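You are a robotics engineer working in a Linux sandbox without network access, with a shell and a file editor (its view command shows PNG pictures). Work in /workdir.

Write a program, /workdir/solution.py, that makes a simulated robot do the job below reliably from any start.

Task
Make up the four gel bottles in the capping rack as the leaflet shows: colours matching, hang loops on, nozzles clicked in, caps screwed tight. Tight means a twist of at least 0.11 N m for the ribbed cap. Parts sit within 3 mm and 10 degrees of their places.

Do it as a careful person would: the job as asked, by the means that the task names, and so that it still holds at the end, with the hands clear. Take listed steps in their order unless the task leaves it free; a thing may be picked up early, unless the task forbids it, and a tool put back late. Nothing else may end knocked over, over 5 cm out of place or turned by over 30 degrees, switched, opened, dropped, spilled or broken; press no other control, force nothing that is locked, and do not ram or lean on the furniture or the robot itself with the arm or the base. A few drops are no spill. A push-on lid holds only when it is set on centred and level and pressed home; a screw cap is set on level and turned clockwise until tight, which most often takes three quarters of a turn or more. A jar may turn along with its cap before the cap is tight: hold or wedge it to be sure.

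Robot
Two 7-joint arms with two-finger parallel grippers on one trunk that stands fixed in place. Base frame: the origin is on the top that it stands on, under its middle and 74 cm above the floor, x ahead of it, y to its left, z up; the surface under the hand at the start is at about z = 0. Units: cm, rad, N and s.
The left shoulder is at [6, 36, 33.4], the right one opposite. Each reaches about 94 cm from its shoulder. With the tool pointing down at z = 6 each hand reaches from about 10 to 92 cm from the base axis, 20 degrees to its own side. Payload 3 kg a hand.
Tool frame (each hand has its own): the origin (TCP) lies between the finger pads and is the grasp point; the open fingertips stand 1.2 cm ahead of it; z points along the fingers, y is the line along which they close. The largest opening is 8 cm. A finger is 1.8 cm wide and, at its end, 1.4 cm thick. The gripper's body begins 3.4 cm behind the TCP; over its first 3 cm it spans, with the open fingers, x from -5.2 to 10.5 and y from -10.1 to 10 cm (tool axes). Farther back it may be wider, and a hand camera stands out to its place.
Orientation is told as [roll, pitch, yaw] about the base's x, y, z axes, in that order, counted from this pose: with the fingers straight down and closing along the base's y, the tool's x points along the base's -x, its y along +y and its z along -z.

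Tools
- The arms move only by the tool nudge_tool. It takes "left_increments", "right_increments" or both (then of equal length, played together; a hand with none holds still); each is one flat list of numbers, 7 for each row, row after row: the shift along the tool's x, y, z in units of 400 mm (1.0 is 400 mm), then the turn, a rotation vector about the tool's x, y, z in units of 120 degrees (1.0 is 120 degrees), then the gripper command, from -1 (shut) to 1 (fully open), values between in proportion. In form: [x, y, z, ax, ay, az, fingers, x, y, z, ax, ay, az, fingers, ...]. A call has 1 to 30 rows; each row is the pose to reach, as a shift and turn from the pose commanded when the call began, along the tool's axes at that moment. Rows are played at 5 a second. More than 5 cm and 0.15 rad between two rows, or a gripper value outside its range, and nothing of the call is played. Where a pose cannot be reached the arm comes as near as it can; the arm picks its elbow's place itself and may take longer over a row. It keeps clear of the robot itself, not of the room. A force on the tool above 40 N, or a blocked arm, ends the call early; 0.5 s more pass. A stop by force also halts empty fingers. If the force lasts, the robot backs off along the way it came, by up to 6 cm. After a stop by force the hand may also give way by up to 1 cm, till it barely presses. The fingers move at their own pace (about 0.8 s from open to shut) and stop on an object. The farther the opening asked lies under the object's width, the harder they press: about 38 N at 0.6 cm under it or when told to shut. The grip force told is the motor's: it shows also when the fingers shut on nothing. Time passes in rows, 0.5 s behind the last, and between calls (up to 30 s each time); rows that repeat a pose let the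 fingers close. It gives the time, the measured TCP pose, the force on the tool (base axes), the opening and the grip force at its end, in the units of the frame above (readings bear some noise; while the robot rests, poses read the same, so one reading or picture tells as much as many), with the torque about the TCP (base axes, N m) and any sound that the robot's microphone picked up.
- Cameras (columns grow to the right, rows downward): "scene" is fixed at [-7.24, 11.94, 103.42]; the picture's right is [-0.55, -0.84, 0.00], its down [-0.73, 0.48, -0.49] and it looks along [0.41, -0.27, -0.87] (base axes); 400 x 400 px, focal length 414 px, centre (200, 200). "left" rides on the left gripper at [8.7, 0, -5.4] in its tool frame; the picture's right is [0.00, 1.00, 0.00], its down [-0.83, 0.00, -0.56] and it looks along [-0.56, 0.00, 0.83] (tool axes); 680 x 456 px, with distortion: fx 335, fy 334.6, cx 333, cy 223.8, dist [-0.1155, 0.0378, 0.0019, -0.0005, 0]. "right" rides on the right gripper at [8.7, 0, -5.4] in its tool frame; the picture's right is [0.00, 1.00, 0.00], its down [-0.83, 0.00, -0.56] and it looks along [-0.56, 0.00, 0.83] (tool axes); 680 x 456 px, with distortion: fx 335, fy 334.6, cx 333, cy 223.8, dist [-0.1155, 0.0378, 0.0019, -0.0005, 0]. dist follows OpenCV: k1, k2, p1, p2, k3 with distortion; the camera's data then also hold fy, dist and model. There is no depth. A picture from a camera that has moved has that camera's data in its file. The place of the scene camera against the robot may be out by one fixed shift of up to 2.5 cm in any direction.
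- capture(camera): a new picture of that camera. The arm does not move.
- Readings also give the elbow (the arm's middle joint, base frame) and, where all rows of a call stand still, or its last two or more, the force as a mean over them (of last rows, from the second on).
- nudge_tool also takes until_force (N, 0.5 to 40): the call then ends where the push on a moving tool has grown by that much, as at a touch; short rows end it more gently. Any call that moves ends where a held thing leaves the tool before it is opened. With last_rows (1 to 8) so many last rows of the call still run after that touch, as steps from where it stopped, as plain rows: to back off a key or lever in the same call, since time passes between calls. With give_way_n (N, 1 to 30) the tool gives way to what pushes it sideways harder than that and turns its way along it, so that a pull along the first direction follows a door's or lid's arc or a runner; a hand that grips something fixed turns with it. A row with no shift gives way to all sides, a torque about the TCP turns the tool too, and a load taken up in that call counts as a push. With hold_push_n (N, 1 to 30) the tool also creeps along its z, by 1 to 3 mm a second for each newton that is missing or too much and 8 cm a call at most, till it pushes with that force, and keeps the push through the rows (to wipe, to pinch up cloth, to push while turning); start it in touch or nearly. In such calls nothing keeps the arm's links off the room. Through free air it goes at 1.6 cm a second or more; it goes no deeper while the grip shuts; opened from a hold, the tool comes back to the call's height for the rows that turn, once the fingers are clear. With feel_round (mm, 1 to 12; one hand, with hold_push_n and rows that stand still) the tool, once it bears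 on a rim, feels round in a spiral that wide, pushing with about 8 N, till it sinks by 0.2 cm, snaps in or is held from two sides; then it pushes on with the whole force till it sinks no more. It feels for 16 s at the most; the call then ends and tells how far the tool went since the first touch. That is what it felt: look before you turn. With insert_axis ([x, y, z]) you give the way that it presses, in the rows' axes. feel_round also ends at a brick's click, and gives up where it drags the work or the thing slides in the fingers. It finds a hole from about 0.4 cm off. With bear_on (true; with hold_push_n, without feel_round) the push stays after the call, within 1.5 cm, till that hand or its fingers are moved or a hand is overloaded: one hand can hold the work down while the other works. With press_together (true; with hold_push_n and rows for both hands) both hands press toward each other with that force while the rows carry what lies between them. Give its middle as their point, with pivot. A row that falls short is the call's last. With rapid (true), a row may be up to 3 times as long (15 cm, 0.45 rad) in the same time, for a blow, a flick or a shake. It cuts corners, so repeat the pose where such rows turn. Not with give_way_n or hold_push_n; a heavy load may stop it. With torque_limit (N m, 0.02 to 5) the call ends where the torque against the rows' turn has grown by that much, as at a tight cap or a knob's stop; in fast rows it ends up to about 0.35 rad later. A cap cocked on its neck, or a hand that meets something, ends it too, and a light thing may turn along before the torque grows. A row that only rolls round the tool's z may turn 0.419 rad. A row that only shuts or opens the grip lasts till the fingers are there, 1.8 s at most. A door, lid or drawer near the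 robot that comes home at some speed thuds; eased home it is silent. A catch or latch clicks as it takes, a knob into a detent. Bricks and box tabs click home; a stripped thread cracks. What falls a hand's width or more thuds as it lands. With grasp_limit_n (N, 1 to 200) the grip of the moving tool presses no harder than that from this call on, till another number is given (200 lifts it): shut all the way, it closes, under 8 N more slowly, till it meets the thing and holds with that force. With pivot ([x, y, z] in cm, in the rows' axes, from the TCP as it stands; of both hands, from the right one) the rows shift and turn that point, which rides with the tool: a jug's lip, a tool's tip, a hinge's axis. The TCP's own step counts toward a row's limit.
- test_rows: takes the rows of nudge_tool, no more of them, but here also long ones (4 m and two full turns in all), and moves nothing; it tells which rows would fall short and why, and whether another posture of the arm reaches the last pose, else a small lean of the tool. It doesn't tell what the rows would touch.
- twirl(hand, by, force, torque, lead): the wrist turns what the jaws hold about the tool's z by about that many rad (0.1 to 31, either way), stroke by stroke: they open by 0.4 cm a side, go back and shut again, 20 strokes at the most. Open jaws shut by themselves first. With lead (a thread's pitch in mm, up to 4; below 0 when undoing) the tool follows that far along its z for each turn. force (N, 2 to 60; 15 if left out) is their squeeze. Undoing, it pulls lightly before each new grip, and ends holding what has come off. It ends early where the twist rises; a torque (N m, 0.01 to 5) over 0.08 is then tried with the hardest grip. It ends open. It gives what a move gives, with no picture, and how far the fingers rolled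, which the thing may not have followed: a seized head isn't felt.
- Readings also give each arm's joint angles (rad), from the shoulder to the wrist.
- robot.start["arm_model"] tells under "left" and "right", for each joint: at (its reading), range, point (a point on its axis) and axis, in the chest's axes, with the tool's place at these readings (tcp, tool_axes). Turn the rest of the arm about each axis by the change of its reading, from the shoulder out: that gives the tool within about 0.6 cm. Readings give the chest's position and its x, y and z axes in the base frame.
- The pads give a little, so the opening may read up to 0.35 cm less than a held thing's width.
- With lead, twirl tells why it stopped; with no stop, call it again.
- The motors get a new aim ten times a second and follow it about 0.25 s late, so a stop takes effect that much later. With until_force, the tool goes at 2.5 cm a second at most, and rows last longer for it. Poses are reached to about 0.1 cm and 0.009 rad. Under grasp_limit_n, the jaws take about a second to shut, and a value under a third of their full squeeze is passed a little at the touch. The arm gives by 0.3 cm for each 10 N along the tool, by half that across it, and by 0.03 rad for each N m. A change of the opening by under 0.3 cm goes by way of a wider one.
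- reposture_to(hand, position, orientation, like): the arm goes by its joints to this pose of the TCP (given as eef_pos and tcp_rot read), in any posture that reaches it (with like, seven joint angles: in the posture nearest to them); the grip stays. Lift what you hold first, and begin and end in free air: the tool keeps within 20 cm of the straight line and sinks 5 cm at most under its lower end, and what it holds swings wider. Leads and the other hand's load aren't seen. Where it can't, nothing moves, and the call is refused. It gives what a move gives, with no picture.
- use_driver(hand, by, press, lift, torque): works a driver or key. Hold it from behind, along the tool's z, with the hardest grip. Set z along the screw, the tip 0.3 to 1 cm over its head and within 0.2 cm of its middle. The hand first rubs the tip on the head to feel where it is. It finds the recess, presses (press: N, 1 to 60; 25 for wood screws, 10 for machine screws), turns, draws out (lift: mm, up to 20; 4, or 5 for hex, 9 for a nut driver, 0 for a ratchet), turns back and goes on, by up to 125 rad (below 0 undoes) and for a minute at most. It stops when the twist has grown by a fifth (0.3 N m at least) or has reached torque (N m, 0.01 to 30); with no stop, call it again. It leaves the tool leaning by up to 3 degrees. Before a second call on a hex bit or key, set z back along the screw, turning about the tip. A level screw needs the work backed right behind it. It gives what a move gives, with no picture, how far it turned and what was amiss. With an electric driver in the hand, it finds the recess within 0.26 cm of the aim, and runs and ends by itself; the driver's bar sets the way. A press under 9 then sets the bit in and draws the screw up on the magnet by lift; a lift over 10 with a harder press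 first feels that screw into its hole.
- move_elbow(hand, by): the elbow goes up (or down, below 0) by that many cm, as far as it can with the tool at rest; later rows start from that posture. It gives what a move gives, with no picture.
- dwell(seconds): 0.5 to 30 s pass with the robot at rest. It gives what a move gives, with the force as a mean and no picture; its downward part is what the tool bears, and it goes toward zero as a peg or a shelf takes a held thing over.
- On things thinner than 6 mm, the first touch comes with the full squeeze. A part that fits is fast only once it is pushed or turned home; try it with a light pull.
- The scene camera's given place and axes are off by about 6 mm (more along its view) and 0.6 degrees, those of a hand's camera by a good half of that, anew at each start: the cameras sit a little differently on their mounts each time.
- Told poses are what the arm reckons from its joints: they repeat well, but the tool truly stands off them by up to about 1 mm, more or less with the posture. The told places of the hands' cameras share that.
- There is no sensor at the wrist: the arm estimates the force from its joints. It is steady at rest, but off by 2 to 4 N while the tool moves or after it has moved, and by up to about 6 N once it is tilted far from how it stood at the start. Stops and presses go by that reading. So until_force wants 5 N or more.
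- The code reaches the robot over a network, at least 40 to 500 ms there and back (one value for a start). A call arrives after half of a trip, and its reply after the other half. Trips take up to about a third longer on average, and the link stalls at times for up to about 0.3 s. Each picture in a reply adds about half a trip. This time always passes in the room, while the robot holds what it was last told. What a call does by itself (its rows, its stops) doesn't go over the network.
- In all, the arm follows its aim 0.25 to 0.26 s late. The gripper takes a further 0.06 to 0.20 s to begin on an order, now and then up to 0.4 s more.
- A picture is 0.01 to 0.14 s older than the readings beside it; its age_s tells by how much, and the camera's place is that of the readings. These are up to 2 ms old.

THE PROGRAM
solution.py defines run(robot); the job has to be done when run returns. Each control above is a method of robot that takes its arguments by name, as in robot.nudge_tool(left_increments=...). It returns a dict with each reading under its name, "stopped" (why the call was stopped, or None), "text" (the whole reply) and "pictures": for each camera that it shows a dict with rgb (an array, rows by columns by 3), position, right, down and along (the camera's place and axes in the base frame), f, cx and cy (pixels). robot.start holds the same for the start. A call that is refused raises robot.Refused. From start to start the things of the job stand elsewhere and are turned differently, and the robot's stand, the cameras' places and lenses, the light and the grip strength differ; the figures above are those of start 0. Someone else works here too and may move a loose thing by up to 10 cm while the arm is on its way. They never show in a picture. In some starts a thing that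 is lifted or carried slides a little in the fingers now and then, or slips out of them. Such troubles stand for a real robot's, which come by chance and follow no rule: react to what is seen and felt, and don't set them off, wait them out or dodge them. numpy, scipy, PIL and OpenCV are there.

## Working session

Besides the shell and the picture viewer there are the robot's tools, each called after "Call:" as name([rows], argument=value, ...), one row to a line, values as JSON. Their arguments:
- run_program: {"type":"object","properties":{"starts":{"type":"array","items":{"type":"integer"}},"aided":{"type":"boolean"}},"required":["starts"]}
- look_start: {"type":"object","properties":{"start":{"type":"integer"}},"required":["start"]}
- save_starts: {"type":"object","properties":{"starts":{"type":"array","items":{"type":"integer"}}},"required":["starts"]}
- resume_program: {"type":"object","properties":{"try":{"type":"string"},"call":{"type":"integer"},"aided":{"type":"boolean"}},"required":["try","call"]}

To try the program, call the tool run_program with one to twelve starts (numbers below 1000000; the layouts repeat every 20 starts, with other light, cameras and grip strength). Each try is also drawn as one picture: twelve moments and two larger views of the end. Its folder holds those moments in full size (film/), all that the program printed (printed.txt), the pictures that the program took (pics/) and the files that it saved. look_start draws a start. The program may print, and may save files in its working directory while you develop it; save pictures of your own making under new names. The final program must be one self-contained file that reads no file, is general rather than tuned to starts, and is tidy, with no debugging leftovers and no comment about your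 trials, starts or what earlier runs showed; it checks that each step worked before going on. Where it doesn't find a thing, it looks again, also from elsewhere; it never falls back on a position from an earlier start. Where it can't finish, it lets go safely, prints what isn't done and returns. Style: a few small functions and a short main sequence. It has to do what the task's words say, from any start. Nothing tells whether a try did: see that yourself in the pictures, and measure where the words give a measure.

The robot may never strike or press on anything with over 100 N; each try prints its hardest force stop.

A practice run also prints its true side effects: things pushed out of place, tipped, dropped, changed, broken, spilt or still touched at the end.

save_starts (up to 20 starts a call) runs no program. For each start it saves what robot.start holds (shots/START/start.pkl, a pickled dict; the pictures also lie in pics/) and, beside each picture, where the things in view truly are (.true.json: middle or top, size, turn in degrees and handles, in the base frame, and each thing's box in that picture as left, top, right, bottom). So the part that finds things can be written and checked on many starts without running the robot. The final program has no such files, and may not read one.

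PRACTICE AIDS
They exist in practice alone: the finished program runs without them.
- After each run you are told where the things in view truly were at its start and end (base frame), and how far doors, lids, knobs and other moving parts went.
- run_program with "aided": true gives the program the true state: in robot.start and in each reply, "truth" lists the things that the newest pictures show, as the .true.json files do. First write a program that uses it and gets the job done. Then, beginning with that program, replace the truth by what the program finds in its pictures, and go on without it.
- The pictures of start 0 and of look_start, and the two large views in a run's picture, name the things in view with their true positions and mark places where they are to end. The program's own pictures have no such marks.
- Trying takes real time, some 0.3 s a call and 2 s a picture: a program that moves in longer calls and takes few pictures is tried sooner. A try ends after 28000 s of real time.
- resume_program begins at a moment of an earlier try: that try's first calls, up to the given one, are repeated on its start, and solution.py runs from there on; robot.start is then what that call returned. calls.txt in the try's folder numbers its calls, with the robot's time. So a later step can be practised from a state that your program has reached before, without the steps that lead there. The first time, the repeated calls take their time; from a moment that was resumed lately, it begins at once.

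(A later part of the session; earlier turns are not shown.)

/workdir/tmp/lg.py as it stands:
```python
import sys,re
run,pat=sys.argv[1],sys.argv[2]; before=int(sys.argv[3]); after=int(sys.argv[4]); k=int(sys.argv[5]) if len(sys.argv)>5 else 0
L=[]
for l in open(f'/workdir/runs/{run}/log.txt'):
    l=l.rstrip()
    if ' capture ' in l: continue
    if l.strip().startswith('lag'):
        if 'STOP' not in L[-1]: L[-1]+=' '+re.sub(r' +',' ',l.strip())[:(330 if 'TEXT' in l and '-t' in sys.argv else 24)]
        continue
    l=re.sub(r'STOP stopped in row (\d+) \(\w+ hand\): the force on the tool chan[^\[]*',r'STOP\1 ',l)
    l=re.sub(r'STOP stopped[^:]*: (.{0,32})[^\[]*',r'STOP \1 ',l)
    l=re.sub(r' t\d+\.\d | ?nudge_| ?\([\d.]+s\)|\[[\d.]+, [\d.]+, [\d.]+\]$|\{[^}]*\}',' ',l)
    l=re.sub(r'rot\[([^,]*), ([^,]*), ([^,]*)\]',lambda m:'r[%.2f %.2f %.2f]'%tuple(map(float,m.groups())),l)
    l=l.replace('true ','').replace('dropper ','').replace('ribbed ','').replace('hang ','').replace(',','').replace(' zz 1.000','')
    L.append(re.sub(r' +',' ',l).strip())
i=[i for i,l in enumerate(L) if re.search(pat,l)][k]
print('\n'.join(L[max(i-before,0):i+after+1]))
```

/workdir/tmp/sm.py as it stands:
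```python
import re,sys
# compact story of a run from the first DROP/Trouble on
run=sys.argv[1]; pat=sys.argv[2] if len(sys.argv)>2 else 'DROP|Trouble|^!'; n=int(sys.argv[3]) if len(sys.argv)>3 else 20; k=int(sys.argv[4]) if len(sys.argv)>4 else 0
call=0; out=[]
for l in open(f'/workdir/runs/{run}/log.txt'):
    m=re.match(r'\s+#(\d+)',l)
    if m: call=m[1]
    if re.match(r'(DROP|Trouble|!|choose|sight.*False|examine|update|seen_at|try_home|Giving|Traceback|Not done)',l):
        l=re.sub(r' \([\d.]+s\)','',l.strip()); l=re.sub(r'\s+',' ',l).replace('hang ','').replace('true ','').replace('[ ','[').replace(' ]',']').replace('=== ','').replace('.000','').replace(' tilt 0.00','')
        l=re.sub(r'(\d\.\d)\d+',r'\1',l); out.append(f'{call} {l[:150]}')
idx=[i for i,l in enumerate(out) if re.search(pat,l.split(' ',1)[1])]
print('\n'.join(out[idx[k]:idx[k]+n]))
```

Call:
run_program(starts=[40,41,43,45,46,47,50,52,54,55,56,57], aided=true)

```text
start 40: the program ran to its end; ended at 860 s after 354 calls; force stops 0; side effects: none; picture: runs/032_start40/film.png
truly, at the start (base frame, cm): open mint bottle middle [40.9, 8.4, 4.0], turned -59.0 degrees; hang loop middle [30.7, -34.1, 1.6], turned 0.0 degrees; open lemon bottle middle [20.0, 22.3, 4.0], turned 7.0 degrees; hang loop middle [37.2, -34.1, 1.6], turned 0.0 degrees; open rose bottle middle [36.4, 30.1, 4.0], turned 171.0 degrees; hang loop middle [36.2, -27.1, 1.6], turned 0.0 degrees; open lavender bottle middle [38.3, 25.1, 4.0], turned 96.0 degrees; hang loop middle [29.7, -27.1, 1.6], turned 0.0 degrees; dropper nozzle middle [40.8, -12.0, 1.6], turned -146.0 degrees; ribbed cap middle [21.3, -29.1, 2.1], turned 98.0 degrees; dropper nozzle middle [46.1, 19.4, 1.6], turned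 -102.0 degrees; ribbed cap middle [44.8, 1.2, 2.1], turned -178.0 degrees; dropper nozzle middle [19.2, -17.3, 1.6], turned -85.0 degrees; ribbed cap middle [26.9, -40.0, 2.1], turned 45.0 degrees; dropper nozzle middle [45.8, 4.8, 1.6], turned 60.0 degrees; ribbed cap middle [47.2, -3.2, 2.1], turned 69.0 degrees
truly, at the end (base frame, cm): open mint bottle middle [30.4, 3.3, 4.8], turned -94.0 degrees; hang loop middle [31.1, 3.3, 6.8], turned 1.0 degrees; open lemon bottle middle [30.4, -3.3, 4.8], turned 87.0 degrees; hang loop middle [31.1, -3.3, 6.8], turned 2.0 degrees; open rose bottle middle [30.4, -9.9, 4.8], turned 85.0 degrees; hang loop middle [31.2, -10.0, 6.8], turned -2.0 degrees; open lavender bottle middle [30.4, -16.5, 4.8], turned 84.0 degrees; hang loop middle [31.2, -16.5, 6.8], turned -1.0 degrees; ribbed cap middle [30.4, 3.3, 8.4], turned -82.0 degrees; ribbed cap middle [30.4, -3.3, 8.4], turned -131.0 degrees; ribbed cap middle [30.4, -9.9, 8.4], turned -162.0 degrees; ribbed cap middle [30.4, -16.5, 8.4], turned -125.0 degrees
Not done: nothing

start 41: the program ran to its end; ended at 785 s after 361 calls; force stops 0; side effects: none; picture: runs/032_start41/film.png
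truly, at the start (base frame, cm): open mint bottle middle [35.9, 34.8, 4.0], turned -16.0 degrees; hang loop middle [30.7, -29.1, 1.6], turned 0.0 degrees; open lemon bottle middle [22.2, 11.2, 4.0], turned -94.0 degrees; hang loop middle [37.2, -29.1, 1.6], turned 0.0 degrees; open rose bottle middle [23.5, 27.5, 4.0], turned 129.0 degrees; hang loop middle [36.2, -22.1, 1.6], turned 0.0 degrees; open lavender bottle middle [31.1, 18.9, 4.0], turned 84.0 degrees; hang loop middle [29.7, -22.1, 1.6], turned 0.0 degrees; ribbed cap middle [21.4, -15.7, 2.1], turned 38.0 degrees; dropper nozzle middle [44.7, 31.2, 1.6], turned -71.0 degrees; ribbed cap middle [21.2, -31.8, 2.1], turned 150.0 degrees; ribbed cap middle [48.7, -21.0, 2.1], turned -151.0 degrees; ribbed cap middle [48.4, -5.5, 2.1], turned 152.0 degrees; bottling leaflet middle [64.4, -1.0, 13.3], turned -90.0 degrees; black work mat middle [35.9, -1.6, 1.0], turned -90.0 degrees; capping rack middle [30.4, -1.6, 1.9], turned -90.0 degrees
truly, at the end (base frame, cm): open mint bottle middle [30.4, 8.3, 4.8], turned 86.0 degrees; hang loop middle [31.1, 8.3, 6.8], turned 2.0 degrees; open lemon bottle middle [30.4, 1.8, 4.8], turned -94.0 degrees; hang loop middle [31.1, 1.7, 6.8], turned -5.0 degrees; open rose bottle middle [30.4, -4.9, 4.8], turned -95.0 degrees; hang loop middle [31.1, -5.0, 6.8], turned -1.0 degrees; open lavender bottle middle [30.3, -11.4, 4.8], turned 88.0 degrees; hang loop middle [31.1, -11.4, 6.8], turned 2.0 degrees; ribbed cap middle [30.4, 8.3, 8.4], turned -154.0 degrees; ribbed cap middle [30.4, 1.8, 8.4], turned 152.0 degrees; ribbed cap middle [30.4, -4.9, 8.4], turned 15.0 degrees; ribbed cap middle [30.3, -11.4, 8.4], turned -37.0 degrees
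Not done: nothing

start 43: the program ran to its end; ended at 821 s after 420 calls; force stops 0; side effects: none; picture: runs/032_start43/film.png
truly, at the start (base frame, cm): open mint bottle middle [37.1, 28.3, 4.0], turned -122.0 degrees; hang loop middle [30.7, -24.1, 1.6], turned 0.0 degrees; open lemon bottle middle [48.3, 9.9, 4.0], turned 141.0 degrees; hang loop middle [37.2, -24.1, 1.6], turned 0.0 degrees; open rose bottle middle [48.4, 23.6, 4.0], turned -142.0 degrees; hang loop middle [36.2, -17.1, 1.6], turned 0.0 degrees; open lavender bottle middle [22.5, 24.0, 4.0], turned -48.0 degrees; hang loop middle [29.7, -17.1, 1.6], turned 0.0 degrees; dropper nozzle middle [45.4, 35.8, 1.6], turned 50.0 degrees; ribbed cap middle [43.6, -16.5, 2.1], turned -46.0 degrees; dropper nozzle middle [39.8, 32.9, 1.6], turned 154.0 degrees; ribbed cap middle [49.4, -25.9, 2.1], turned -80.0 degrees; dropper nozzle middle [36.6, 6.8, 1.6], turned -7.0 degrees; ribbed cap middle [32.8, -33.7, 2.1], turned 69.0 degrees; dropper nozzle middle [19.6, 18.6, 1.6], turned 20.0 degrees; ribbed cap middle [20.7, -20.8, 2.1], turned -144.0 degrees
truly, at the end (base frame, cm): open mint bottle middle [30.4, 13.3, 4.8], turned -96.0 degrees; hang loop middle [31.1, 13.3, 6.8], turned -2.0 degrees; open lemon bottle middle [30.4, 6.7, 4.8], turned 86.0 degrees; hang loop middle [31.1, 6.8, 6.8], turned 2.0 degrees; open rose bottle middle [30.4, 0.1, 4.8], turned 85.0 degrees; hang loop middle [31.1, 0.1, 6.8], turned 2.0 degrees; open lavender bottle middle [30.4, -6.5, 4.8], turned 86.0 degrees; hang loop middle [31.1, -6.6, 6.8], turned -5.0 degrees; ribbed cap middle [30.4, 13.3, 8.4], turned 120.0 degrees; ribbed cap middle [30.4, 6.7, 8.4], turned 87.0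 degrees; ribbed cap middle [30.4, 0.1, 8.4], turned -124.0 degrees; ribbed cap middle [30.4, -6.5, 8.4], turned 20.0 degrees
Not done: nothing

start 45: the program ran to its end; ended at 367 s after 188 calls; force stops 0; side effects: none; picture: runs/032_start45/film.png
truly, at the start (base frame, cm): open mint bottle middle [46.8, 0.4, 4.0], turned -75.0 degrees; hang loop middle [30.7, -34.1, 1.6], turned 0.0 degrees; open lemon bottle middle [19.1, 15.1, 4.0], turned -121.0 degrees; hang loop middle [37.2, -34.1, 1.6], turned 0.0 degrees; open rose bottle middle [40.2, 0.2, 4.0], turned -134.0 degrees; hang loop middle [36.2, -27.1, 1.6], turned 0.0 degrees; open lavender bottle middle [32.3, 25.5, 4.0], turned 140.0 degrees; hang loop middle [29.7, -27.1, 1.6], turned 0.0 degrees; dropper nozzle middle [21.5, 6.7, 1.6], turned 120.0 degrees; ribbed cap middle [23.2, -1.3, 2.1], turned -9.0 degrees; dropper nozzle middle [48.8, -26.1, 1.6], turned -148.0 degrees; ribbed cap middle [36.9, 10.8, 2.1], turned 40.0 degrees; dropper nozzle middle [22.6, 22.5, 1.6], turned -176.0 degrees; ribbed cap middle [46.5, -15.2, 2.1], turned 131.0 degrees; ribbed cap middle [49.7, 12.9, 2.1], turned -68.0 degrees; bottling leaflet middle [63.9, -6.6, 13.3], turned -90.0 degrees
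truly, at the end (base frame, cm): open mint bottle middle [30.5, 3.3, 4.8], turned -90.0 degrees; hang loop middle [30.7, -34.1, 1.6], turned 0.0 degrees; open lemon bottle middle [30.5, -3.4, 4.8], turned -90.0 degrees; hang loop middle [37.2, -34.1, 1.6], turned 0.0 degrees; open rose bottle middle [30.4, -9.9, 4.8], turned 88.0 degrees; hang loop middle [36.2, -27.1, 1.6], turned 0.0 degrees; open lavender bottle middle [36.5, -4.0, 1.9], turned 30.0 degrees; hang loop middle [29.7, -27.1, 1.6], turned 0.0 degrees; dropper nozzle middle [21.5, 6.7, 1.6], turned 120.0 degrees; ribbed cap middle [23.2, -1.3, 2.1], turned -9.0 degrees; dropper nozzle middle [48.8, -26.1, 1.6], turned -148.0 degrees; ribbed cap middle [36.9, 10.8, 2.1], turned 40.0 degrees; dropper nozzle middle [22.6, 22.5, 1.6], turned -176.0 degrees; ribbed cap middle [46.5, -15.2, 2.1], turned 131.0 degrees; dropper nozzle middle [31.7, 30.3, 1.6], turned 36.0 degrees; ribbed cap middle [49.7, 12.9, 2.1], turned -68.0 degrees
Trouble with the purple bottle: stopped (right hand): the held thing left the tool; the commanded pose is now the measured one
Trouble with the purple bottle: stopped (left hand): the held thing left the tool; the commanded pose is now the measured one
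Trouble with the purple bottle: stopped in row 5 (left hand): the held thing left the tool; the commanded pose is now the measured one
Trouble with the purple bottle: the fingers did not get down to the purple bottle
Giving up: no part of this step can be reached
Not done: purple bottle, green hang loop, yellow hang loop, pink hang loop, purple hang loop, green nozzle, yellow nozzle, pink nozzle, purple nozzle, green cap, yellow cap, pink cap, purple cap

start 46: the program ran to its end; ended at 487 s after 241 calls; force stops 0; side effects: none; picture: runs/032_start46/film.png
truly, at the start (base frame, cm): open mint bottle middle [20.6, 14.8, 4.0], turned -151.0 degrees; hang loop middle [30.7, -24.1, 1.6], turned 0.0 degrees; open lemon bottle middle [23.5, 20.6, 4.0], turned -79.0 degrees; hang loop middle [37.2, -24.1, 1.6], turned 0.0 degrees; open rose bottle middle [40.4, 27.9, 4.0], turned -165.0 degrees; hang loop middle [36.2, -17.1, 1.6], turned 0.0 degrees; open lavender bottle middle [27.7, 38.9, 4.0], turned -108.0 degrees; hang loop middle [29.7, -17.1, 1.6], turned 0.0 degrees; dropper nozzle middle [39.2, -27.4, 1.6], turned -163.0 degrees; ribbed cap middle [23.7, -28.5, 2.1], turned -119.0 degrees; dropper nozzle middle [46.4, 21.7, 1.6], turned -67.0 degrees; ribbed cap middle [23.4, -10.5, 2.1], turned -149.0 degrees; dropper nozzle middle [35.9, 19.7, 1.6], turned 121.0 degrees; ribbed cap middle [51.2, 6.4, 2.1], turned -27.0 degrees; dropper nozzle middle [51.8, -4.1, 1.6], turned 44.0 degrees; ribbed cap middle [48.9, -8.5, 2.1], turned 45.0 degrees
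truly, at the end (base frame, cm): open mint bottle middle [30.4, 13.3, 4.8], turned -90.0 degrees; hang loop middle [31.1, 13.3, 6.8], turned 3.0 degrees; open lemon bottle middle [30.4, 6.7, 4.8], turned -90.0 degrees; hang loop middle [31.2, 6.7, 6.8], turned 5.0 degrees; open rose bottle middle [30.4, 0.1, 4.8], turned -89.0 degrees; hang loop middle [31.2, 0.2, 6.8], turned 5.0 degrees; open lavender bottle middle [30.4, -6.5, 4.8], turned -90.0 degrees; hang loop middle [31.1, -6.2, 6.8], turned 21.0 degrees; dropper nozzle middle [39.2, -27.4, 1.6], turned -163.0 degrees; ribbed cap middle [23.7, -28.5, 2.1], turned -119.0 degrees; dropper nozzle middle [46.4, 21.7, 1.6], turned -67.0 degrees; ribbed cap middle [23.4, -10.5, 2.1], turned -149.0 degrees; dropper nozzle middle [35.9, 19.7, 1.6], turned 121.0 degrees; ribbed cap middle [51.2, 6.4, 2.1], turned -27.0 degrees; dropper nozzle middle [51.8, -4.1, 1.6], turned 44.0 degrees; ribbed cap middle [48.9, -8.5, 2.1], turned 45.0 degrees
Trouble with the purple hang loop: the purple hang loop is not in its place
Giving up: no part of this step can be reached
Not done: purple hang loop, green nozzle, yellow nozzle, pink nozzle, purple nozzle, green cap, yellow cap, pink cap, purple cap

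start 47: the program ran to its end; ended at 451 s after 277 calls; force stops 1, the hardest at 40 N; side effects: none; picture: runs/032_start47/film.png
truly, at the start (base frame, cm): open mint bottle middle [45.1, 4.0, 4.0], turned 110.0 degrees; hang loop middle [30.7, -24.1, 1.6], turned 0.0 degrees; open lemon bottle middle [34.4, 40.1, 4.0], turned -27.0 degrees; hang loop middle [37.2, -24.1, 1.6], turned 0.0 degrees; open rose bottle middle [19.3, 8.6, 4.0], turned 139.0 degrees; hang loop middle [36.2, -17.1, 1.6], turned 0.0 degrees; open lavender bottle middle [21.7, 22.2, 4.0], turned -139.0 degrees; hang loop middle [29.7, -17.1, 1.6], turned 0.0 degrees; dropper nozzle middle [37.4, 7.6, 1.6], turned -79.0 degrees; ribbed cap middle [50.9, 4.0, 2.1], turned 64.0 degrees; dropper nozzle middle [28.5, 31.7, 1.6], turned 156.0 degrees; ribbed cap middle [50.0, -5.8, 2.1], turned 131.0 degrees; dropper nozzle middle [45.1, 9.1, 1.6], turned -127.0 degrees; ribbed cap middle [33.8, -33.6, 2.1], turned -142.0 degrees; dropper nozzle middle [20.5, 16.1, 1.6], turned 130.0 degrees; ribbed cap middle [43.5, 16.0, 2.1], turned -60.0 degrees
truly, at the end (base frame, cm): open mint bottle middle [30.3, 13.3, 4.8], turned 90.0 degrees; hang loop middle [31.1, 13.3, 6.8], turned 5.0 degrees; open lemon bottle middle [30.4, 6.7, 4.8], turned -90.0 degrees; hang loop middle [31.2, 6.7, 6.8], turned 3.0 degrees; open rose bottle middle [30.4, 0.1, 4.8], turned 88.0 degrees; hang loop middle [31.2, 0.1, 6.8], turned 5.0 degrees; open lavender bottle middle [30.3, -6.4, 4.8], turned -90.0 degrees; hang loop middle [31.1, -6.3, 6.8], turned 4.0 degrees; dropper nozzle middle [30.3, 13.3, 8.6], turned -79.0 degrees; ribbed cap middle [50.9, 4.0, 2.1], turned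 64.0 degrees; dropper nozzle middle [28.4, 31.6, 1.6], turned 162.0 degrees; ribbed cap middle [50.0, -5.8, 2.1], turned 131.0 degrees; dropper nozzle middle [30.4, 0.1, 8.6], turned 48.0 degrees; ribbed cap middle [33.8, -33.6, 2.1], turned -142.0 degrees; dropper nozzle middle [30.3, -6.4, 8.6], turned 130.0 degrees; ribbed cap middle [43.5, 16.0, 2.1], turned -60.0 degrees
Trouble with the yellow nozzle: stopped in row 2 (right hand): the force on the tool passed its limit at 40 N (the readings are from after the stop); the commanded pose is now the measured one
Giving up: no part of this step can be reached
Not done: yellow nozzle, green cap, yellow cap, pink cap, purple cap

start 50: the program ran to its end; ended at 843 s after 386 calls; force stops 0; side effects: none; picture: runs/032_start50/film.png
truly, at the start (base frame, cm): open mint bottle middle [35.8, 15.2, 4.0], turned -1.0 degrees; hang loop middle [30.7, -29.1, 1.6], turned 0.0 degrees; open lemon bottle middle [24.4, 33.3, 4.0], turned 45.0 degrees; hang loop middle [37.2, -29.1, 1.6], turned 0.0 degrees; open rose bottle middle [21.7, -5.2, 4.0], turned 14.0 degrees; hang loop middle [36.2, -22.1, 1.6], turned 0.0 degrees; open lavender bottle middle [41.7, 31.3, 4.0], turned -79.0 degrees; hang loop middle [29.7, -22.1, 1.6], turned 0.0 degrees; dropper nozzle middle [50.7, 15.3, 1.6], turned -129.0 degrees; ribbed cap middle [46.7, -21.5, 2.1], turned -108.0 degrees; dropper nozzle middle [20.9, 25.3, 1.6], turned 51.0 degrees; ribbed cap middle [30.5, 19.8, 2.1], turned 129.0 degrees; dropper nozzle middle [41.1, -22.6, 1.6], turned -47.0 degrees; ribbed cap middle [45.3, -5.9, 2.1], turned 2.0 degrees; dropper nozzle middle [23.3, -9.6, 1.6], turned -95.0 degrees; ribbed cap middle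 [22.2, 15.4, 2.1], turned 96.0 degrees
truly, at the end (base frame, cm): open mint bottle middle [30.4, 8.3, 4.8], turned 86.0 degrees; hang loop middle [31.2, 8.3, 6.8], turned -2.0 degrees; open lemon bottle middle [30.4, 1.6, 4.8], turned 86.0 degrees; hang loop middle [31.1, 1.7, 6.8], turned 2.0 degrees; open rose bottle middle [30.4, -4.9, 4.8], turned -95.0 degrees; hang loop middle [31.1, -4.8, 6.8], turned 2.0 degrees; open lavender bottle middle [30.4, -11.5, 4.8], turned -96.0 degrees; hang loop middle [31.1, -11.5, 6.8], turned 0.0 degrees; ribbed cap middle [30.4, 8.3, 8.4], turned 56.0 degrees; ribbed cap middle [30.4, 1.6, 8.4], turned -96.0 degrees; dropper nozzle middle [30.4, -4.9, 8.6], turned 130.0 degrees; ribbed cap middle [30.4, -4.9, 8.4], turned 169.0 degrees; dropper nozzle middle [30.4, -11.5, 8.6], turned 44.0 degrees; ribbed cap middle [30.4, -11.5, 8.4], turned -99.0 degrees
Not done: nothing

start 52: the program ran to its end; ended at 783 s after 369 calls; force stops 0; side effects: none; picture: runs/032_start52/film.png
truly, at the start (base frame, cm): open mint bottle middle [41.0, 30.8, 4.0], turned -41.0 degrees; hang loop middle [25.7, -29.1, 1.6], turned 0.0 degrees; open lemon bottle middle [40.2, 4.0, 4.0], turned -153.0 degrees; hang loop middle [32.2, -29.1, 1.6], turned 0.0 degrees; open rose bottle middle [17.4, 10.7, 4.0], turned 65.0 degrees; hang loop middle [31.2, -22.1, 1.6], turned 0.0 degrees; open lavender bottle middle [24.5, 30.0, 4.0], turned -87.0 degrees; hang loop middle [24.7, -22.1, 1.6], turned 0.0 degrees; dropper nozzle middle [42.6, -30.7, 1.6], turned -7.0 degrees; ribbed cap middle [45.8, -0.1, 2.1], turned -134.0 degrees; dropper nozzle middle [31.6, -1.5, 1.6], turned -104.0 degrees; ribbed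 cap middle [42.4, 12.3, 2.1], turned 123.0 degrees; dropper nozzle middle [14.1, -1.9, 1.6], turned 92.0 degrees; ribbed cap middle [18.5, -0.1, 2.1], turned 133.0 degrees; dropper nozzle middle [29.5, 19.8, 1.6], turned 38.0 degrees; ribbed cap middle [32.6, 5.5, 2.1], turned 143.0 degrees
truly, at the end (base frame, cm): open mint bottle middle [25.4, 8.3, 4.8], turned -93.0 degrees; hang loop middle [26.1, 8.3, 6.8], turned 3.0 degrees; open lemon bottle middle [25.4, 1.7, 4.8], turned -94.0 degrees; hang loop middle [26.1, 1.8, 6.8], turned 3.0 degrees; open rose bottle middle [25.4, -4.9, 4.8], turned 86.0 degrees; hang loop middle [26.1, -4.9, 6.8], turned 0.0 degrees; open lavender bottle middle [25.4, -11.5, 4.8], turned -94.0 degrees; hang loop middle [26.2, -11.5, 6.8], turned 0.0 degrees; ribbed cap middle [25.4, 8.3, 8.4], turned 33.0 degrees; ribbed cap middle [25.4, 1.7, 8.4], turned -72.0 degrees; dropper nozzle middle [25.4, -4.9, 8.6], turned -121.0 degrees; ribbed cap middle [25.4, -4.9, 8.4], turned 137.0 degrees; ribbed cap middle [25.4, -11.5, 8.4], turned 132.0 degrees
Not done: nothing

start 54: the program ran to its end; ended at 835 s after 377 calls; force stops 0; side effects: none; picture: runs/032_start54/film.png
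truly, at the start (base frame, cm): open mint bottle middle [48.0, 5.4, 4.0], turned -44.0 degrees; hang loop middle [30.7, -24.1, 1.6], turned 0.0 degrees; open lemon bottle middle [50.6, 24.8, 4.0], turned 32.0 degrees; hang loop middle [37.2, -24.1, 1.6], turned 0.0 degrees; open rose bottle middle [29.2, 38.7, 4.0], turned -92.0 degrees; hang loop middle [36.2, -17.1, 1.6], turned 0.0 degrees; open lavender bottle middle [20.9, 7.7, 4.0], turned -168.0 degrees; hang loop middle [29.7, -17.1, 1.6], turned 0.0 degrees; dropper nozzle middle [19.2, 12.4, 1.6], turned -76.0 degrees; ribbed cap middle [50.6, -4.3, 2.1], turned 133.0 degrees; dropper nozzle middle [45.5, -10.5, 1.6], turned -9.0 degrees; ribbed cap middle [40.3, -28.6, 2.1], turned -154.0 degrees; dropper nozzle middle [47.1, -14.2, 1.6], turned -30.0 degrees; ribbed cap middle [33.5, -30.2, 2.1], turned -57.0 degrees; dropper nozzle middle [48.5, 12.5, 1.6], turned 86.0 degrees; ribbed cap middle [47.9, 18.8, 2.1], turned -63.0 degrees
truly, at the end (base frame, cm): open mint bottle middle [30.4, 13.3, 4.8], turned -94.0 degrees; hang loop middle [31.1, 13.2, 6.8], turned -1.0 degrees; open lemon bottle middle [30.4, 6.7, 4.8], turned 86.0 degrees; hang loop middle [31.1, 6.7, 6.8], turned 7.0 degrees; open rose bottle middle [30.4, 0.1, 4.8], turned -95.0 degrees; hang loop middle [31.2, 0.0, 6.8], turned -1.0 degrees; open lavender bottle middle [30.4, -6.5, 4.8], turned -92.0 degrees; hang loop middle [31.1, -6.5, 6.8], turned 1.0 degrees; ribbed cap middle [30.4, 13.3, 8.4], turned -61.0 degrees; ribbed cap middle [30.4, 6.7, 8.4], turned 13.0 degrees; ribbed cap middle [30.4, 0.1, 8.4], turned 108.0 degrees; ribbed cap middle [30.4, -6.5, 8.4], turned 109.0 degrees
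Not done: nothing

start 55: the program ran to its end; ended at 854 s after 368 calls; force stops 0; side effects: none; picture: runs/032_start55/film.png
truly, at the start (base frame, cm): open mint bottle middle [21.8, 14.8, 4.0], turned 32.0 degrees; hang loop middle [30.7, -14.1, 1.6], turned 0.0 degrees; open lemon bottle middle [39.5, 44.0, 4.0], turned -60.0 degrees; hang loop middle [37.2, -14.1, 1.6], turned 0.0 degrees; open rose bottle middle [33.9, 32.9, 4.0], turned 111.0 degrees; hang loop middle [36.2, -7.1, 1.6], turned 0.0 degrees; open lavender bottle middle [51.3, 19.4, 4.0], turned 83.0 degrees; hang loop middle [29.7, -7.1, 1.6], turned 0.0 degrees; dropper nozzle middle [48.0, 25.1, 1.6], turned 75.0 degrees; ribbed cap middle [21.2, 0.6, 2.1], turned 81.0 degrees; dropper nozzle middle [41.8, 15.7, 1.6], turned -134.0 degrees; ribbed cap middle [48.4, -6.8, 2.1], turned 54.0 degrees; dropper nozzle middle [46.8, 11.9, 1.6], turned 84.0 degrees; ribbed cap middle [39.7, 8.6, 2.1], turned 62.0 degrees; dropper nozzle middle [24.7, 45.9, 1.6], turned -123.0 degrees; ribbed cap middle [21.3, 25.6, 2.1], turned -115.0 degrees
truly, at the end (base frame, cm): open mint bottle middle [30.5, 23.3, 4.8], turned 88.0 degrees; hang loop middle [31.2, 23.3, 6.8], turned 2.0 degrees; open lemon bottle middle [30.4, 16.7, 4.8], turned -94.0 degrees; hang loop middle [31.2, 16.7, 6.8], turned -1.0 degrees; open rose bottle middle [30.4, 10.1, 4.8], turned 86.0 degrees; hang loop middle [31.2, 10.1, 6.8], turned -1.0 degrees; open lavender bottle middle [30.4, 3.5, 4.8], turned 86.0 degrees; hang loop middle [31.1, 3.5, 6.8], turned 2.0 degrees; ribbed cap middle [30.5, 23.3, 8.4], turned -111.0 degrees; dropper nozzle middle [30.4, 16.7, 8.6], turned -110.0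 degrees; ribbed cap middle [30.4, 16.7, 8.4], turned -143.0 degrees; dropper nozzle middle [30.4, 10.1, 8.6], turned -105.0 degrees; ribbed cap middle [30.4, 10.1, 8.4], turned 61.0 degrees; dropper nozzle middle [30.4, 3.5, 8.6], turned -127.0 degrees; ribbed cap middle [30.4, 3.5, 8.4], turned 64.0 degrees
Not done: nothing

start 56: the program ran to its end; ended at 945 s after 464 calls; force stops 0; side effects: none; picture: runs/032_start56/film.png
truly, at the start (base frame, cm): open mint bottle middle [29.9, 15.3, 4.0], turned -35.0 degrees; hang loop middle [30.7, -34.1, 1.6], turned 0.0 degrees; open lemon bottle middle [41.7, 25.1, 4.0], turned 106.0 degrees; hang loop middle [37.2, -34.1, 1.6], turned 0.0 degrees; open rose bottle middle [46.3, 16.3, 4.0], turned 105.0 degrees; hang loop middle [36.2, -27.1, 1.6], turned 0.0 degrees; open lavender bottle middle [23.3, 25.2, 4.0], turned 15.0 degrees; hang loop middle [29.7, -27.1, 1.6], turned 0.0 degrees; dropper nozzle middle [21.4, 15.7, 1.6], turned 78.0 degrees; ribbed cap middle [48.8, -10.5, 2.1], turned 73.0 degrees; dropper nozzle middle [43.6, -3.3, 1.6], turned 127.0 degrees; ribbed cap middle [23.6, 5.7, 2.1], turned -89.0 degrees; dropper nozzle middle [42.5, -19.9, 1.6], turned 177.0 degrees; ribbed cap middle [24.7, -40.4, 2.1], turned 48.0 degrees; dropper nozzle middle [41.5, -11.7, 1.6], turned 65.0 degrees; ribbed cap middle [47.9, -4.1, 2.1], turned -80.0 degrees
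truly, at the end (base frame, cm): open mint bottle middle [30.4, 3.3, 4.8], turned 86.0 degrees; hang loop middle [31.1, 3.3, 6.8], turned -1.0 degrees; open lemon bottle middle [30.4, -3.3, 4.8], turned 85.0 degrees; hang loop middle [31.1, -3.3, 6.8], turned -2.0 degrees; open rose bottle middle [30.4, -9.9, 4.8], turned 86.0 degrees; hang loop middle [31.2, -10.0, 6.8], turned -4.0 degrees; open lavender bottle middle [30.4, -16.5, 4.8], turned -94.0 degrees; hang loop middle [31.1, -16.5, 6.8], turned 0.0 degrees; ribbed cap middle [30.4, 3.3, 8.4], turned -150.0 degrees; ribbed cap middle [30.4, -3.3, 8.4], turned 88.0 degrees; ribbed cap middle [30.4, -9.9, 8.4], turned -163.0 degrees; ribbed cap middle [30.4, -16.5, 8.4], turned 90.0 degrees
Trouble with the green bottle: stopped (right hand): the held thing left the tool; the commanded pose is now the measured one
Trouble with the green nozzle: stopped (right hand): the held thing left the tool; the commanded pose is now the measured one
Not done: nothing

start 57: the program ran to its end; ended at 900 s after 440 calls; force stops 0; side effects: none; picture: runs/032_start57/film.png
truly, at the start (base frame, cm): open mint bottle middle [43.3, 13.6, 4.0], turned 146.0 degrees; hang loop middle [30.7, -24.1, 1.6], turned 0.0 degrees; open lemon bottle middle [31.6, 34.6, 4.0], turned 174.0 degrees; hang loop middle [37.2, -24.1, 1.6], turned 0.0 degrees; open rose bottle middle [19.0, -1.9, 4.0], turned -3.0 degrees; hang loop middle [36.2, -17.1, 1.6], turned 0.0 degrees; open lavender bottle middle [21.0, 9.2, 4.0], turned 3.0 degrees; hang loop middle [29.7, -17.1, 1.6], turned 0.0 degrees; dropper nozzle middle [47.5, -26.3, 1.6], turned 131.0 degrees; ribbed cap middle [51.2, 0.1, 2.1], turned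 -101.0 degrees; ribbed cap middle [33.2, 26.5, 2.1], turned -167.0 degrees; dropper nozzle middle [30.6, -12.6, 1.6], turned 61.0 degrees; ribbed cap middle [38.2, 1.2, 2.1], turned 65.0 degrees; dropper nozzle middle [23.1, 30.4, 1.6], turned -129.0 degrees; ribbed cap middle [47.8, -7.2, 2.1], turned 115.0 degrees; bottling leaflet middle [64.4, 4.1, 13.3], turned -89.0 degrees
truly, at the end (base frame, cm): open mint bottle middle [30.4, 13.3, 4.8], turned 86.0 degrees; hang loop middle [31.2, 13.4, 6.8], turned 4.0 degrees; open lemon bottle middle [30.4, 6.7, 4.8], turned -94.0 degrees; hang loop middle [31.2, 6.7, 6.8], turned 0.0 degrees; open rose bottle middle [30.4, 0.1, 4.8], turned -95.0 degrees; hang loop middle [31.1, 0.1, 6.8], turned -2.0 degrees; open lavender bottle middle [30.4, -6.5, 4.8], turned 86.0 degrees; hang loop middle [31.1, -6.6, 6.8], turned -3.0 degrees; ribbed cap middle [30.4, 13.3, 8.4], turned 68.0 degrees; dropper nozzle middle [30.4, 6.7, 8.6], turned -24.0 degrees; ribbed cap middle [30.4, 6.7, 8.4], turned -3.0 degrees; dropper nozzle middle [30.4, 0.1, 8.6], turned 145.0 degrees; ribbed cap middle [30.4, 0.1, 8.4], turned 51.0 degrees; ribbed cap middle [30.4, -6.5, 8.4], turned -75.0 degrees
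Trouble with the pink bottle: stopped in row 5 (right hand): the held thing left the tool; the commanded pose is now the measured one
Not done: nothing
```

```bash
cd /workdir; python3 tmp/sm.py 032_start45 'Trouble' 40; echo; python3 tmp/lg.py 032_start46 "Trouble" 22 3; python3 tmp/sm.py 032_start46 'Trouble' 12; echo; python3 tmp/lg.py 032_start47 "Trouble" 12 8;  python3 tmp/sm.py 032_start47 'Trouble' 12
```

```text
89 Trouble with the purple bottle: stopped (right hand): the held thing left the tool; the commanded pose is now the measured one
92 update: purple bottle [35.3 -3.1 0.6] yaw 155.1 zz 1 | [34.8, -3.0, 4.2] yaw 93.0 tilt 30
102 examine: purple bottle [36.6 -2.8 1.3] yaw 92.2 zz 0.8 axis [-0.5 -0.0 0.8] | [34.8, -3.0, 4.2] yaw 93.0 tilt 30
102 choose: purple bottle left cost 10.4 lean 3 homing False
126 examine: purple bottle [42.2 -0.7 0.6] yaw 0.5 zz 1 axis [0. 0. 1.] | [42.2, -0.8, 4.0] yaw 0.0 tilt 0
126 choose: purple bottle left cost 0.0 lean 0 homing True
129 update: pink cap None
132 update: pink cap [45.8 -16.7 1.7] yaw 69.1 zz 0 | [46.5, -15.2, 2.1] yaw 131.0 tilt 0
136 Trouble with the purple bottle: stopped (left hand): the held thing left the tool; the commanded pose is now the measured one
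139 update: purple bottle [38.7 -6.9 0.6] yaw 24.9 zz 1 | [38.5, -7.1, 4.0] yaw 34.0 tilt 0
151 examine: purple bottle [38.5 -7.0 0.6] yaw 35.8 zz 1 axis [0. 0. 1.] | [38.5, -7.1, 4.0] yaw 34.0 tilt 0
151 choose: purple bottle left cost 2.4 lean 0 homing True
159 Trouble with the purple bottle: stopped in row 5 (left hand): the held thing left the tool; the commanded pose is now the measured one
162 update: purple bottle [35.6 -2.5 1.9] yaw 29.0 zz 0 | [36.5, -4.0, 1.9] yaw 30.0 tilt 90
170 examine: purple bottle [35.7 -2.6 1.9] yaw 30.0 zz 0 axis [0.5 -0.8 0.] | [36.5, -4.0, 1.9] yaw 30.0 tilt 90
170 choose: purple bottle right cost 15.7 lean 32 homing False
178 Trouble with the purple bottle: the fingers did not get down to the purple bottle
187 examine: purple bottle [38.1 -6.9 1.9] yaw 29.7 zz 0.0 axis [-0.5 0.8 0.] | [36.5, -4.0, 1.9] yaw 30.0 tilt 90
187 Giving up: no part of this step can be reached
188 Not done: purple bottle, green loop, yellow loop, pink loop, purple loop, green nozzle, yellow nozzle, pink nozzle, purple nozzle, green cap, yellow c

#184 repost l [34.18 -15.02 12.53] r[-0.00 0.00 0.45] F[-1.1 -0.7 -0.7] gap 3.53
refine : loop [ 28.91 -17.1 1.4 ] yaw -0.1 share 0.82 | [29.6 -17.1 1.6] yaw 0.0 tilt 0
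#186 l [28.91 -17.1 11.94] r[-0.00 0.00 0.45] F[-0.6 -0.3 -0.2] gap 3.53 lag [-0. -0. -0.06]
#187 l [28.86 -17.07 4.1] r[-0.00 0.00 0.45] F[-0.4 0.4 0.4] gap 3.53 lag [-0.05 0.03 -0. ]
sight : purple loop True
#189 l [28.89 -17.07 2.11] r[-0.00 0.00 0.45] F[0.7 0.1 0.5] gap 3.53 lag [-0.02 0.03 0.01]
#190 l [28.89 -17.07 2.12] r[-0.00 0.00 0.45] F[0.0 0.5 -0.9] gap 2.34 lag [-0.02 0.03 0.02]
#191 l [28.9 -17.02 12.68] r[-0.00 0.00 0.45] F[-1.7 1.0 -2.6] gap 2.34 lag [-0.01 0.08 -0.04]
#192 repost l [30.37 -6.45 12.69] r[-0.00 0.00 0.52] F[-0.9 -2.4 -1.6] gap 2.34
fit_rack : [30.39 3.33 3.27] yaw -0.1 d[ 0. -0.08 0.07] share 0.91
#194 l [31.06 -6.17 10.1] r[-0.01 0.51 0.52] F[-0.6 -0.5 1.0] gap 2.34 lag [-0.05 -0.03 -0.02]
fit_held : loop d [0. 0. 0.07] rot [ 0. -0. -1.] share 0.85 pose [30.8 -6.33 9.52] yaw -0.5 zz 0.879 | [31.6 -6.3 9.4] yaw 0.0 tilt 29
#196 l [31.08 -6.17 8.95] r[0.00 0.51 0.54] F[-0.7 -0.6 -0.8] gap 2.34 lag [ 0. -0.01 0.02]
#197 l [30.55 -6.5 8.94] r[0.01 0.51 0.54] F[-1.3 -1.5 0.1] gap 2.34 lag [ 0.03 -0.02 0.01]
#198 l [30.19 -6.75 8.5] r[-0.01 0.01 0.54] F[-0.3 -0.7 -0.4] gap 2.34 lag [-0. -0.08 0.03]
#199 l [30.4 -6.58 8.2] r[-0.01 0.01 0.54] F[-0.9 -1.0 -0.8] gap 2.34 lag [ 0.03 -0.01 -0.02]
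#200 l [30.42 -6.57 7.84] r[-0.01 0.01 0.54] F[-1.4 0.9 -0.5] gap 2.34 STOP4
try_home : purple loop True short 0.52 at [30.38 -6.57 6.67] yaw 3.9 | [31.2 -6.5 7.4] yaw 5.0 tilt 1
#201 l [30.41 -6.57 7.83] r[-0.01 0.01 0.54] F[-1.1 1.1 -1.7] gap 3.53 lag [ 0.04 -0. -0.01]
#202 l [30.36 -6.58 13.98] r[-0.01 0.01 0.54] F[-1.1 0.3 -2.9] gap 3.53 lag [-0.01 -0.01 -0.02]
#204 repost l [30.34 -6.57 17.02] r[-0.00 0.00 0.52] F[0.2 0.7 -1.9] gap 3.53
seen_at_home : purple loop False | [31.1 -6.2 6.8] yaw 21.0 tilt 0
Trouble with the purple loop: the purple loop is not in its place
#206 repost l [34.56 -6.54 31.68] r[-0.00 0.59 0.00] F[0.8 0.4 0.1] gap 3.53
#208 repost l [43.24 3.44 31.67] r[0.00 0.59 0.00] F[-2.1 1.4 -1.9] gap 3.53
#210 repost l [43.22 28.52 31.68] r[-0.00 0.59 -0.00] F[-0.2 -0.4 -0.5] gap 3.53
205 Trouble with the purple loop: the purple loop is not in its place
239 Giving up: no part of this step can be reached
241 Not done: purple loop, green nozzle, yellow nozzle, pink nozzle, purple nozzle, green cap, yellow cap, pink cap, purple cap

try_home : purple nozzle True short -0.01 at [30.34 -6.52 7.65] yaw 0.2 | [30.4 -6.5 8.6] yaw 129.0 tilt 2
#235 r [30.36 -6.49 9.6] r[0.00 0.15 0.00] F[-1.0 0.6 0.4] gap 2.61 lag [0.01 0.04 0.02]
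#236 r [30.35 -6.56 13.95] r[0.00 0.15 0.00] F[-1.9 1.3 -0.8] gap 2.61 lag [-0. -0.03 -0.05]
seen_at_home : purple nozzle True | [30.4 -6.4 8.6] yaw 129.0 tilt 1
choose : === yellow nozzle right cost 3.1 lean 9 homing True tilt 0.00
#238 repost r [35.09 31.67 12.43] r[-0.00 0.15 0.00] F[-2.7 0.4 -0.2] gap 2.61
refine : nozzle [28.5 31.67 0.6 ] yaw 0.0 share 0.77 | [28.5 31.7 1.6] yaw 156.0 tilt 0
#240 r [28.5 31.72 12.04] r[0.00 0.15 0.00] F[-2.3 1.9 0.9] gap 2.61 lag [0. 0.05 0.04]
#241 r [28.47 31.7 4.91] r[0.00 0.15 0.00] F[-0.6 1.6 -0.9] gap 2.61 lag [-0.03 0.03 0.01]
sight : yellow nozzle True
#243 r [28.5 31.64 2.63] r[-0.00 0.15 0.00] F[-1.6 2.9 0.1] gap 2.61 lag [ 0. -0.03 0. ]
#244 r [28.54 31.63 2.76] r[-0.00 0.15 0.00] F[-2.7 -0.9 3.9] gap 1.32 STOP the force on the tool passed its
Trouble with the yellow nozzle: stopped in row 2 (right hand): the force on the tool passed its limit at 40 N (the readings are from after the stop); the commanded pose is now the measured one
#245 r [28.54 31.64 2.65] r[0.00 0.15 0.00] F[-2.7 1.5 1.3] gap 2.64 lag [ 0. 0.01 -0.11]
#246 r [28.51 31.61 13.88] r[0.00 0.15 0.00] F[0.2 0.0 -0.4] gap 2.64 lag [-0.03 -0.02 -0.12]
examine : yellow nozzle None
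#247 repost r [43.98 -31.0 31.99] r[0.01 0.00 -0.00] F[0.0 1.4 1.6] gap 2.64
#248 repost r [32.0 -34.99 53.08] r[-0.00 -0.01 1.57] F[-1.8 0.3 -0.6] gap 2.64
#249 repost l [32.72 31.63 31.64] r[0.00 0.59 0.00] F[0.6 -1.4 -1.2] gap 2.64
update : yellow nozzle [28.4 31.6 0.6] yaw 0.0 | [28.4 31.6 1.6] yaw 162.0 tilt 0
examine : yellow nozzle None
244 Trouble with the yellow nozzle: stopped in row 2 (right hand): the force on the tool passed its limit at 40 N (the readings are from after the stop); 
246 examine: yellow nozzle None
250 update: yellow nozzle [28.4 31.6 0.6] yaw 0.0 zz 1 | [28.4, 31.6, 1.6] yaw 162.0 tilt 0
250 examine: yellow nozzle None
252 update: yellow nozzle [28.2 31.4 0.6] yaw 0.0 zz 1 | [28.4, 31.6, 1.6] yaw 162.0 tilt 0
252 examine: yellow nozzle None
252 choose: green nozzle left cost 3.6 lean -17 homing True
267 try_home: green nozzle True short 0.0 at [30.3 13.2 7.6] yaw -0.1 zz 1 | [30.5, 13.2, 8.6] yaw -79.0 tilt 0
270 seen_at_home: green nozzle True | [30.3, 13.3, 8.6] yaw -79.0 tilt 1
272 update: yellow nozzle [28.4 31.5 0.6] yaw 0.0 zz 1 | [28.4, 31.6, 1.6] yaw 162.0 tilt 0
272 examine: yellow nozzle None
274 update: yellow nozzle [28.4 31.6 0.6] yaw 0.0 zz 1 | [28.4, 31.6, 1.6] yaw 162.0 tilt 0
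```

```bash
cd /workdir; python3 tmp/lg.py 032_start45 "Trouble" 7 1 0; echo; python3 tmp/lg.py 032_start45 "Trouble" 7 1 1; echo; python3 tmp/lg.py 032_start45 "Trouble" 7 1 2; echo; python3 tmp/lg.py 032_start45 "Trouble" 9 1 3; cat tmp/vw.py; cat tmp/tp.py | head -50
```

```text
#83 r [32.37 25.57 12.03] r[0.00 0.15 2.49] F[-1.4 -1.4 0.4] gap 3.81 lag [-0.01 0.01 0.03]
#84 r [32.41 25.6 9.67] r[0.00 0.15 2.49] F[-0.7 0.2 2.0] gap 3.81 lag [ 0.03 0.04 -0.03]
sight : purple bottle True
#86 r [32.43 25.54 5.52] r[0.00 0.15 2.49] F[0.1 0.1 0.0] gap 3.81 lag [ 0.05 -0.02 0.04]
#87 r [32.42 25.54 5.53] r[0.00 0.15 2.49] F[-0.5 0.0 -0.5] gap 2.64 lag [ 0.04 -0.02 0.05]
#88 r [32.36 25.57 16.93] r[0.00 0.15 2.49] F[-0.8 -0.8 -2.3] gap 2.64 lag [-0.02 0.01 -0. ]
#89 repost r [31.03 -15.47 17.26] r[-0.01 0.14 1.59] F[-2.7 -0.7 0.7] gap 0.03 STOP the held thing left the tool; th ['heard: thud']
Trouble with the purple bottle: stopped (right hand): the held thing left the tool; the commanded pose is now the measured one
#90 r [31.04 -15.42 17.21] r[-0.01 0.14 1.59] F[-2.1 0.0 0.7] gap 3.84 lag [ 0.01 0.05 -0.05]

#131 l [42.3 -0.85 9.64] r[0.00 0.00 -3.11] F[0.4 -0.9 -0.4] gap 3.78 lag [ 0. 0. -0.06]
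update : pink cap [ 45.84 -16.7 1.78] yaw 69.1 zz 0.000 | [46.5 -15.2 2.1] yaw 131.0 tilt 0
sight : purple bottle True
#133 l [42.29 -0.88 5.4] r[0.00 0.00 -3.11] F[1.2 -0.1 0.2] gap 3.78 lag [-0.01 -0.03 0. ]
#134 l [42.3 -0.85 5.43] r[0.00 0.00 -3.11] F[0.1 -1.6 -0.7] gap 2.61 lag [0. 0. 0.03]
#135 l [42.27 -0.86 16.82] r[0.00 0.00 -3.11] F[0.8 -0.1 -2.3] gap 2.61 lag [-0.03 -0.01 -0.01]
#136 repost l [33.06 -13.93 16.83] r[0.00 0.00 -1.84] F[0.3 -0.5 -0.2] gap 0.0 STOP the held thing left the tool; th ['heard: thud']
Trouble with the purple bottle: stopped (left hand): the held thing left the tool; the commanded pose is now the measured one
#137 l [33.1 -13.9 16.83] r[0.00 0.00 -1.84] F[0.3 -0.5 -0.3] gap 3.81 lag [0.04 0.03 0. ]

refine : bottle [38.53 -7.03 0.6 ] yaw 35.0 share 0.74 | [38.5 -7.1 4.0] yaw 34.0 tilt 0
#154 l [38.49 -7.02 11.97] r[0.00 -0.00 0.62] F[1.5 -0.3 -1.4] gap 3.81 lag [-0.04 0.01 -0.03]
#155 l [38.5 -7.02 9.69] r[0.00 -0.00 0.62] F[0.4 0.4 -0.1] gap 3.81 lag [-0.03 0.01 -0.01]
sight : purple bottle True
#157 l [38.54 -7.06 5.37] r[0.00 -0.00 0.62] F[0.1 0.0 -0.3] gap 3.81 lag [ 0.01 -0.03 -0.03]
#158 l [38.54 -7.05 5.38] r[0.00 -0.00 0.62] F[-0.1 0.3 -1.0] gap 2.61 lag [ 0.01 -0.02 -0.02]
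#159 l [38.54 -6.98 16.8] r[0.00 0.00 0.61] F[0.3 -0.2 -1.6] gap 0.0 STOP the held thing left the tool; th
Trouble with the purple bottle: stopped in row 5 (left hand): the held thing left the tool; the commanded pose is now the measured one
#160 l [38.54 -6.99 16.81] r[0.00 0.00 0.61] F[0.4 -0.4 -1.3] gap 3.81 lag [ 0. -0.01 0.01]

choose : === purple bottle right cost 15.7 lean 32 homing False tilt 0.00
#171 repost l [32.02 35.03 52.96] r[-0.00 -0.00 -1.57] F[0.0 -0.6 -0.7] gap 3.81
#172 r [32.06 -34.99 53.02] r[-0.00 0.00 1.57] F[-1.6 0.8 0.9] gap 2.73 lag [0.06 0.01 0.02]
#173 repost r [39.77 -9.55 12.51] r[-0.01 0.55 -1.05] F[-1.7 -0.1 0.4] gap 2.73
refine : bottle [35.61 -2.63 1.94] yaw 30.0 zz 0.000 share 0.65 | [36.5 -4.0 1.9] yaw 30.0 tilt 90
#175 r [38.68 -7.94 11.97] r[-0.00 0.55 -1.05] F[-0.8 -0.9 0.1] gap 2.73 lag [ 0.02 -0.03 -0.03]
#176 r [38.71 -7.9 5.52] r[-0.01 0.55 -1.05] F[-3.4 -0.5 -0.5] gap 2.73 lag [ 0.05 0.01 -0.06]
sight : purple bottle True
#178 r [38.7 -7.92 3.9] r[-0.00 0.55 -1.05] F[-4.0 -1.8 2.7] gap 2.73 STOP6
Trouble with the purple bottle: the fingers did not get down to the purple bottle
#179 r [38.61 -7.98 13.99] r[-0.00 0.55 -1.05] F[-0.7 -0.1 -0.9] gap 2.73 lag [-0.05 -0.07 -0.01]
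# vw.py kind colour run:n:x,y,z[,yaw] ... : crop with evidence
from ov import *
kind=[k for k in STEPS if sys.argv[1] in k.name][0]; ims=[]
for a in sys.argv[2:]:
    run,colour,n,p=a.split(':'); p=[float(x) for x in p.split(',')]; st=store(run)
    mat=[d['mat'] for name,_,d in st if name=='examine'][0]
    d=min([(abs(m-int(n)),m,d) for name,m,d in st if name=='view'],key=lambda t:t[:2])[2]; v=mkview(d).segment(mat)
    pose=shift(*p[:3])@turn(z=np.radians(p[3] if len(p)>3 else 0)); mid=carry(pose,kind.middle)
    ag=agreement(v,kind,colour,pose)
    ims.append(crop(v,mid,100,1.5 and 1,[(carry(pose,part_edges(kind,v,pose)[0])[::2],(0,0,255))],f'{run[-2:]} {d["n"]} {ag:.2f}',1.3))
    e=v.evidence(kind,colour); v.image=np.dstack([np.clip(-e,0,1),np.clip(e,0,1),1-v.shown])*255; ims.append(crop(v,mid,100,1))
grid(ims,6,'a.png')
# offline planning test with true layouts
from tv import *
import job
KN={'hang loop':LOOP,'dropper nozzle':NOZZLE,'ribbed cap':CAP}
def kind(t): return BOTTLE if t['name'].startswith('open') else KN.get(t['name'])
class Fake:
    class Refused(Exception): pass
    def __init__(s,n): s.start=pickle.load(open(f'/workdir/shots/{n}/start.pkl','rb'))
def swing(self,tool,joints): self.tool=self.aim=tool; self.joints=joints; N[0]+=1; return True
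Arm.swing=swing; N=[0]
def mk(s):
    b=Bench(Fake(s)); T=truth(data(s)); rk=rackpos(T)
    b.engage(b.arms[0])
    for y in (-24,4): b.travel(b.arms[0],from_above(37,y))
    b.mat=shift(rk[0]+5.5,rk[1],.6); b.pockets=dict(zip(HUES,POCKETS_Y[::-1]))
    for a in b.arms:
        b.engage(a); rack=shift(*rk,3.2); a.look=lambda:None; job.fit_mount=lambda v,r:(r,0,1); calibrate(b,a,rack)
    for y in (8, 28): b.travel(a, from_above(*b.mat[:2, 3] + (3, y)))
    for k in STEPS:
        ts=[t for t in T if kind(t) is k]
        if k is BOTTLE: ts.sort(key=lambda t:['mint','lemon','rose','lavender'].index(t['name'].split()[1]))
        if k is LOOP: ts=[dict(centre=[rk[0]+x+.75,rk[1]+y],yaw=0) for x,y in ((-.5,-27.5),(6,-27.5),(5,-20.5),(-1.5,-20.5))]
        for p,t in zip([p for p in b.parts if p.kind is k],ts): p.pose=shift(t['centre'][0]-.75*(k is LOOP),t['centre'][1],1.4 if k is LOOP else .6)@turn(z=np.radians(t['yaw']))
    return b
def sim(b):
      out=''
      for p in b.parts:
        if p.kind is not BOTTLE and abs(p.pose-b.active.rack)[0,3]<12 and b.gets_hemmed_in(p):
            pl=b.plan(p,False); out+=f'hemmed {p} {p.pose[:2,3]} {pl is not None} '
            if pl: p.pose=pl.goal
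      for k in STEPS:
        for i in range(9):
            left=[p for p in b.parts if p.kind is k and not p.done]
            if not left: break
            pl=b.choose(left); p=pl.part; a=b.engage(pl.arm); a.gap=pl.width+1.1; t=p.pose@pl.grasp
            v=vantage(b,pl); b.travel(a,v)
            if p.kind is LOOP and p.pose[2,3]>1: b.pegs.append(p.pose)
            p.pose=None; a.load=carry(inv(pl.grasp),p.kind.points); a.gap=pl.width
            t=at_height(t,HOVER_Z+pl.grasp[2,3]); a.swing(t,a.solve(t))
            b.travel(a,at_height(pl.goal,HOVER_Z)@pl.grasp); p.pose=pl.goal; p.done=pl.homing; a.load=None
            out+=a.side[0].upper()+('' if pl.homing else f'<{p}>')+("'" if norm((v-t)[:2,3])<.01 else '')+(f'({pl.cost:.1f},{np.degrees(lean_of(pl.grasp)):.0f}d)' if pl.cost>4 else '')
        out+=' '
      for a in b.arms: b.park(a)
      return out
if __name__=='__main__':
  for s in map(int,sys.argv[1:] or range(20)):
    t0=time.time(); N[0]=0; out=''
    try:
      b=mk(s); out=f'[{N[0]}] '; out+=sim(b)
    except Trouble as e: out+=f' TROUBLE {e}'
```

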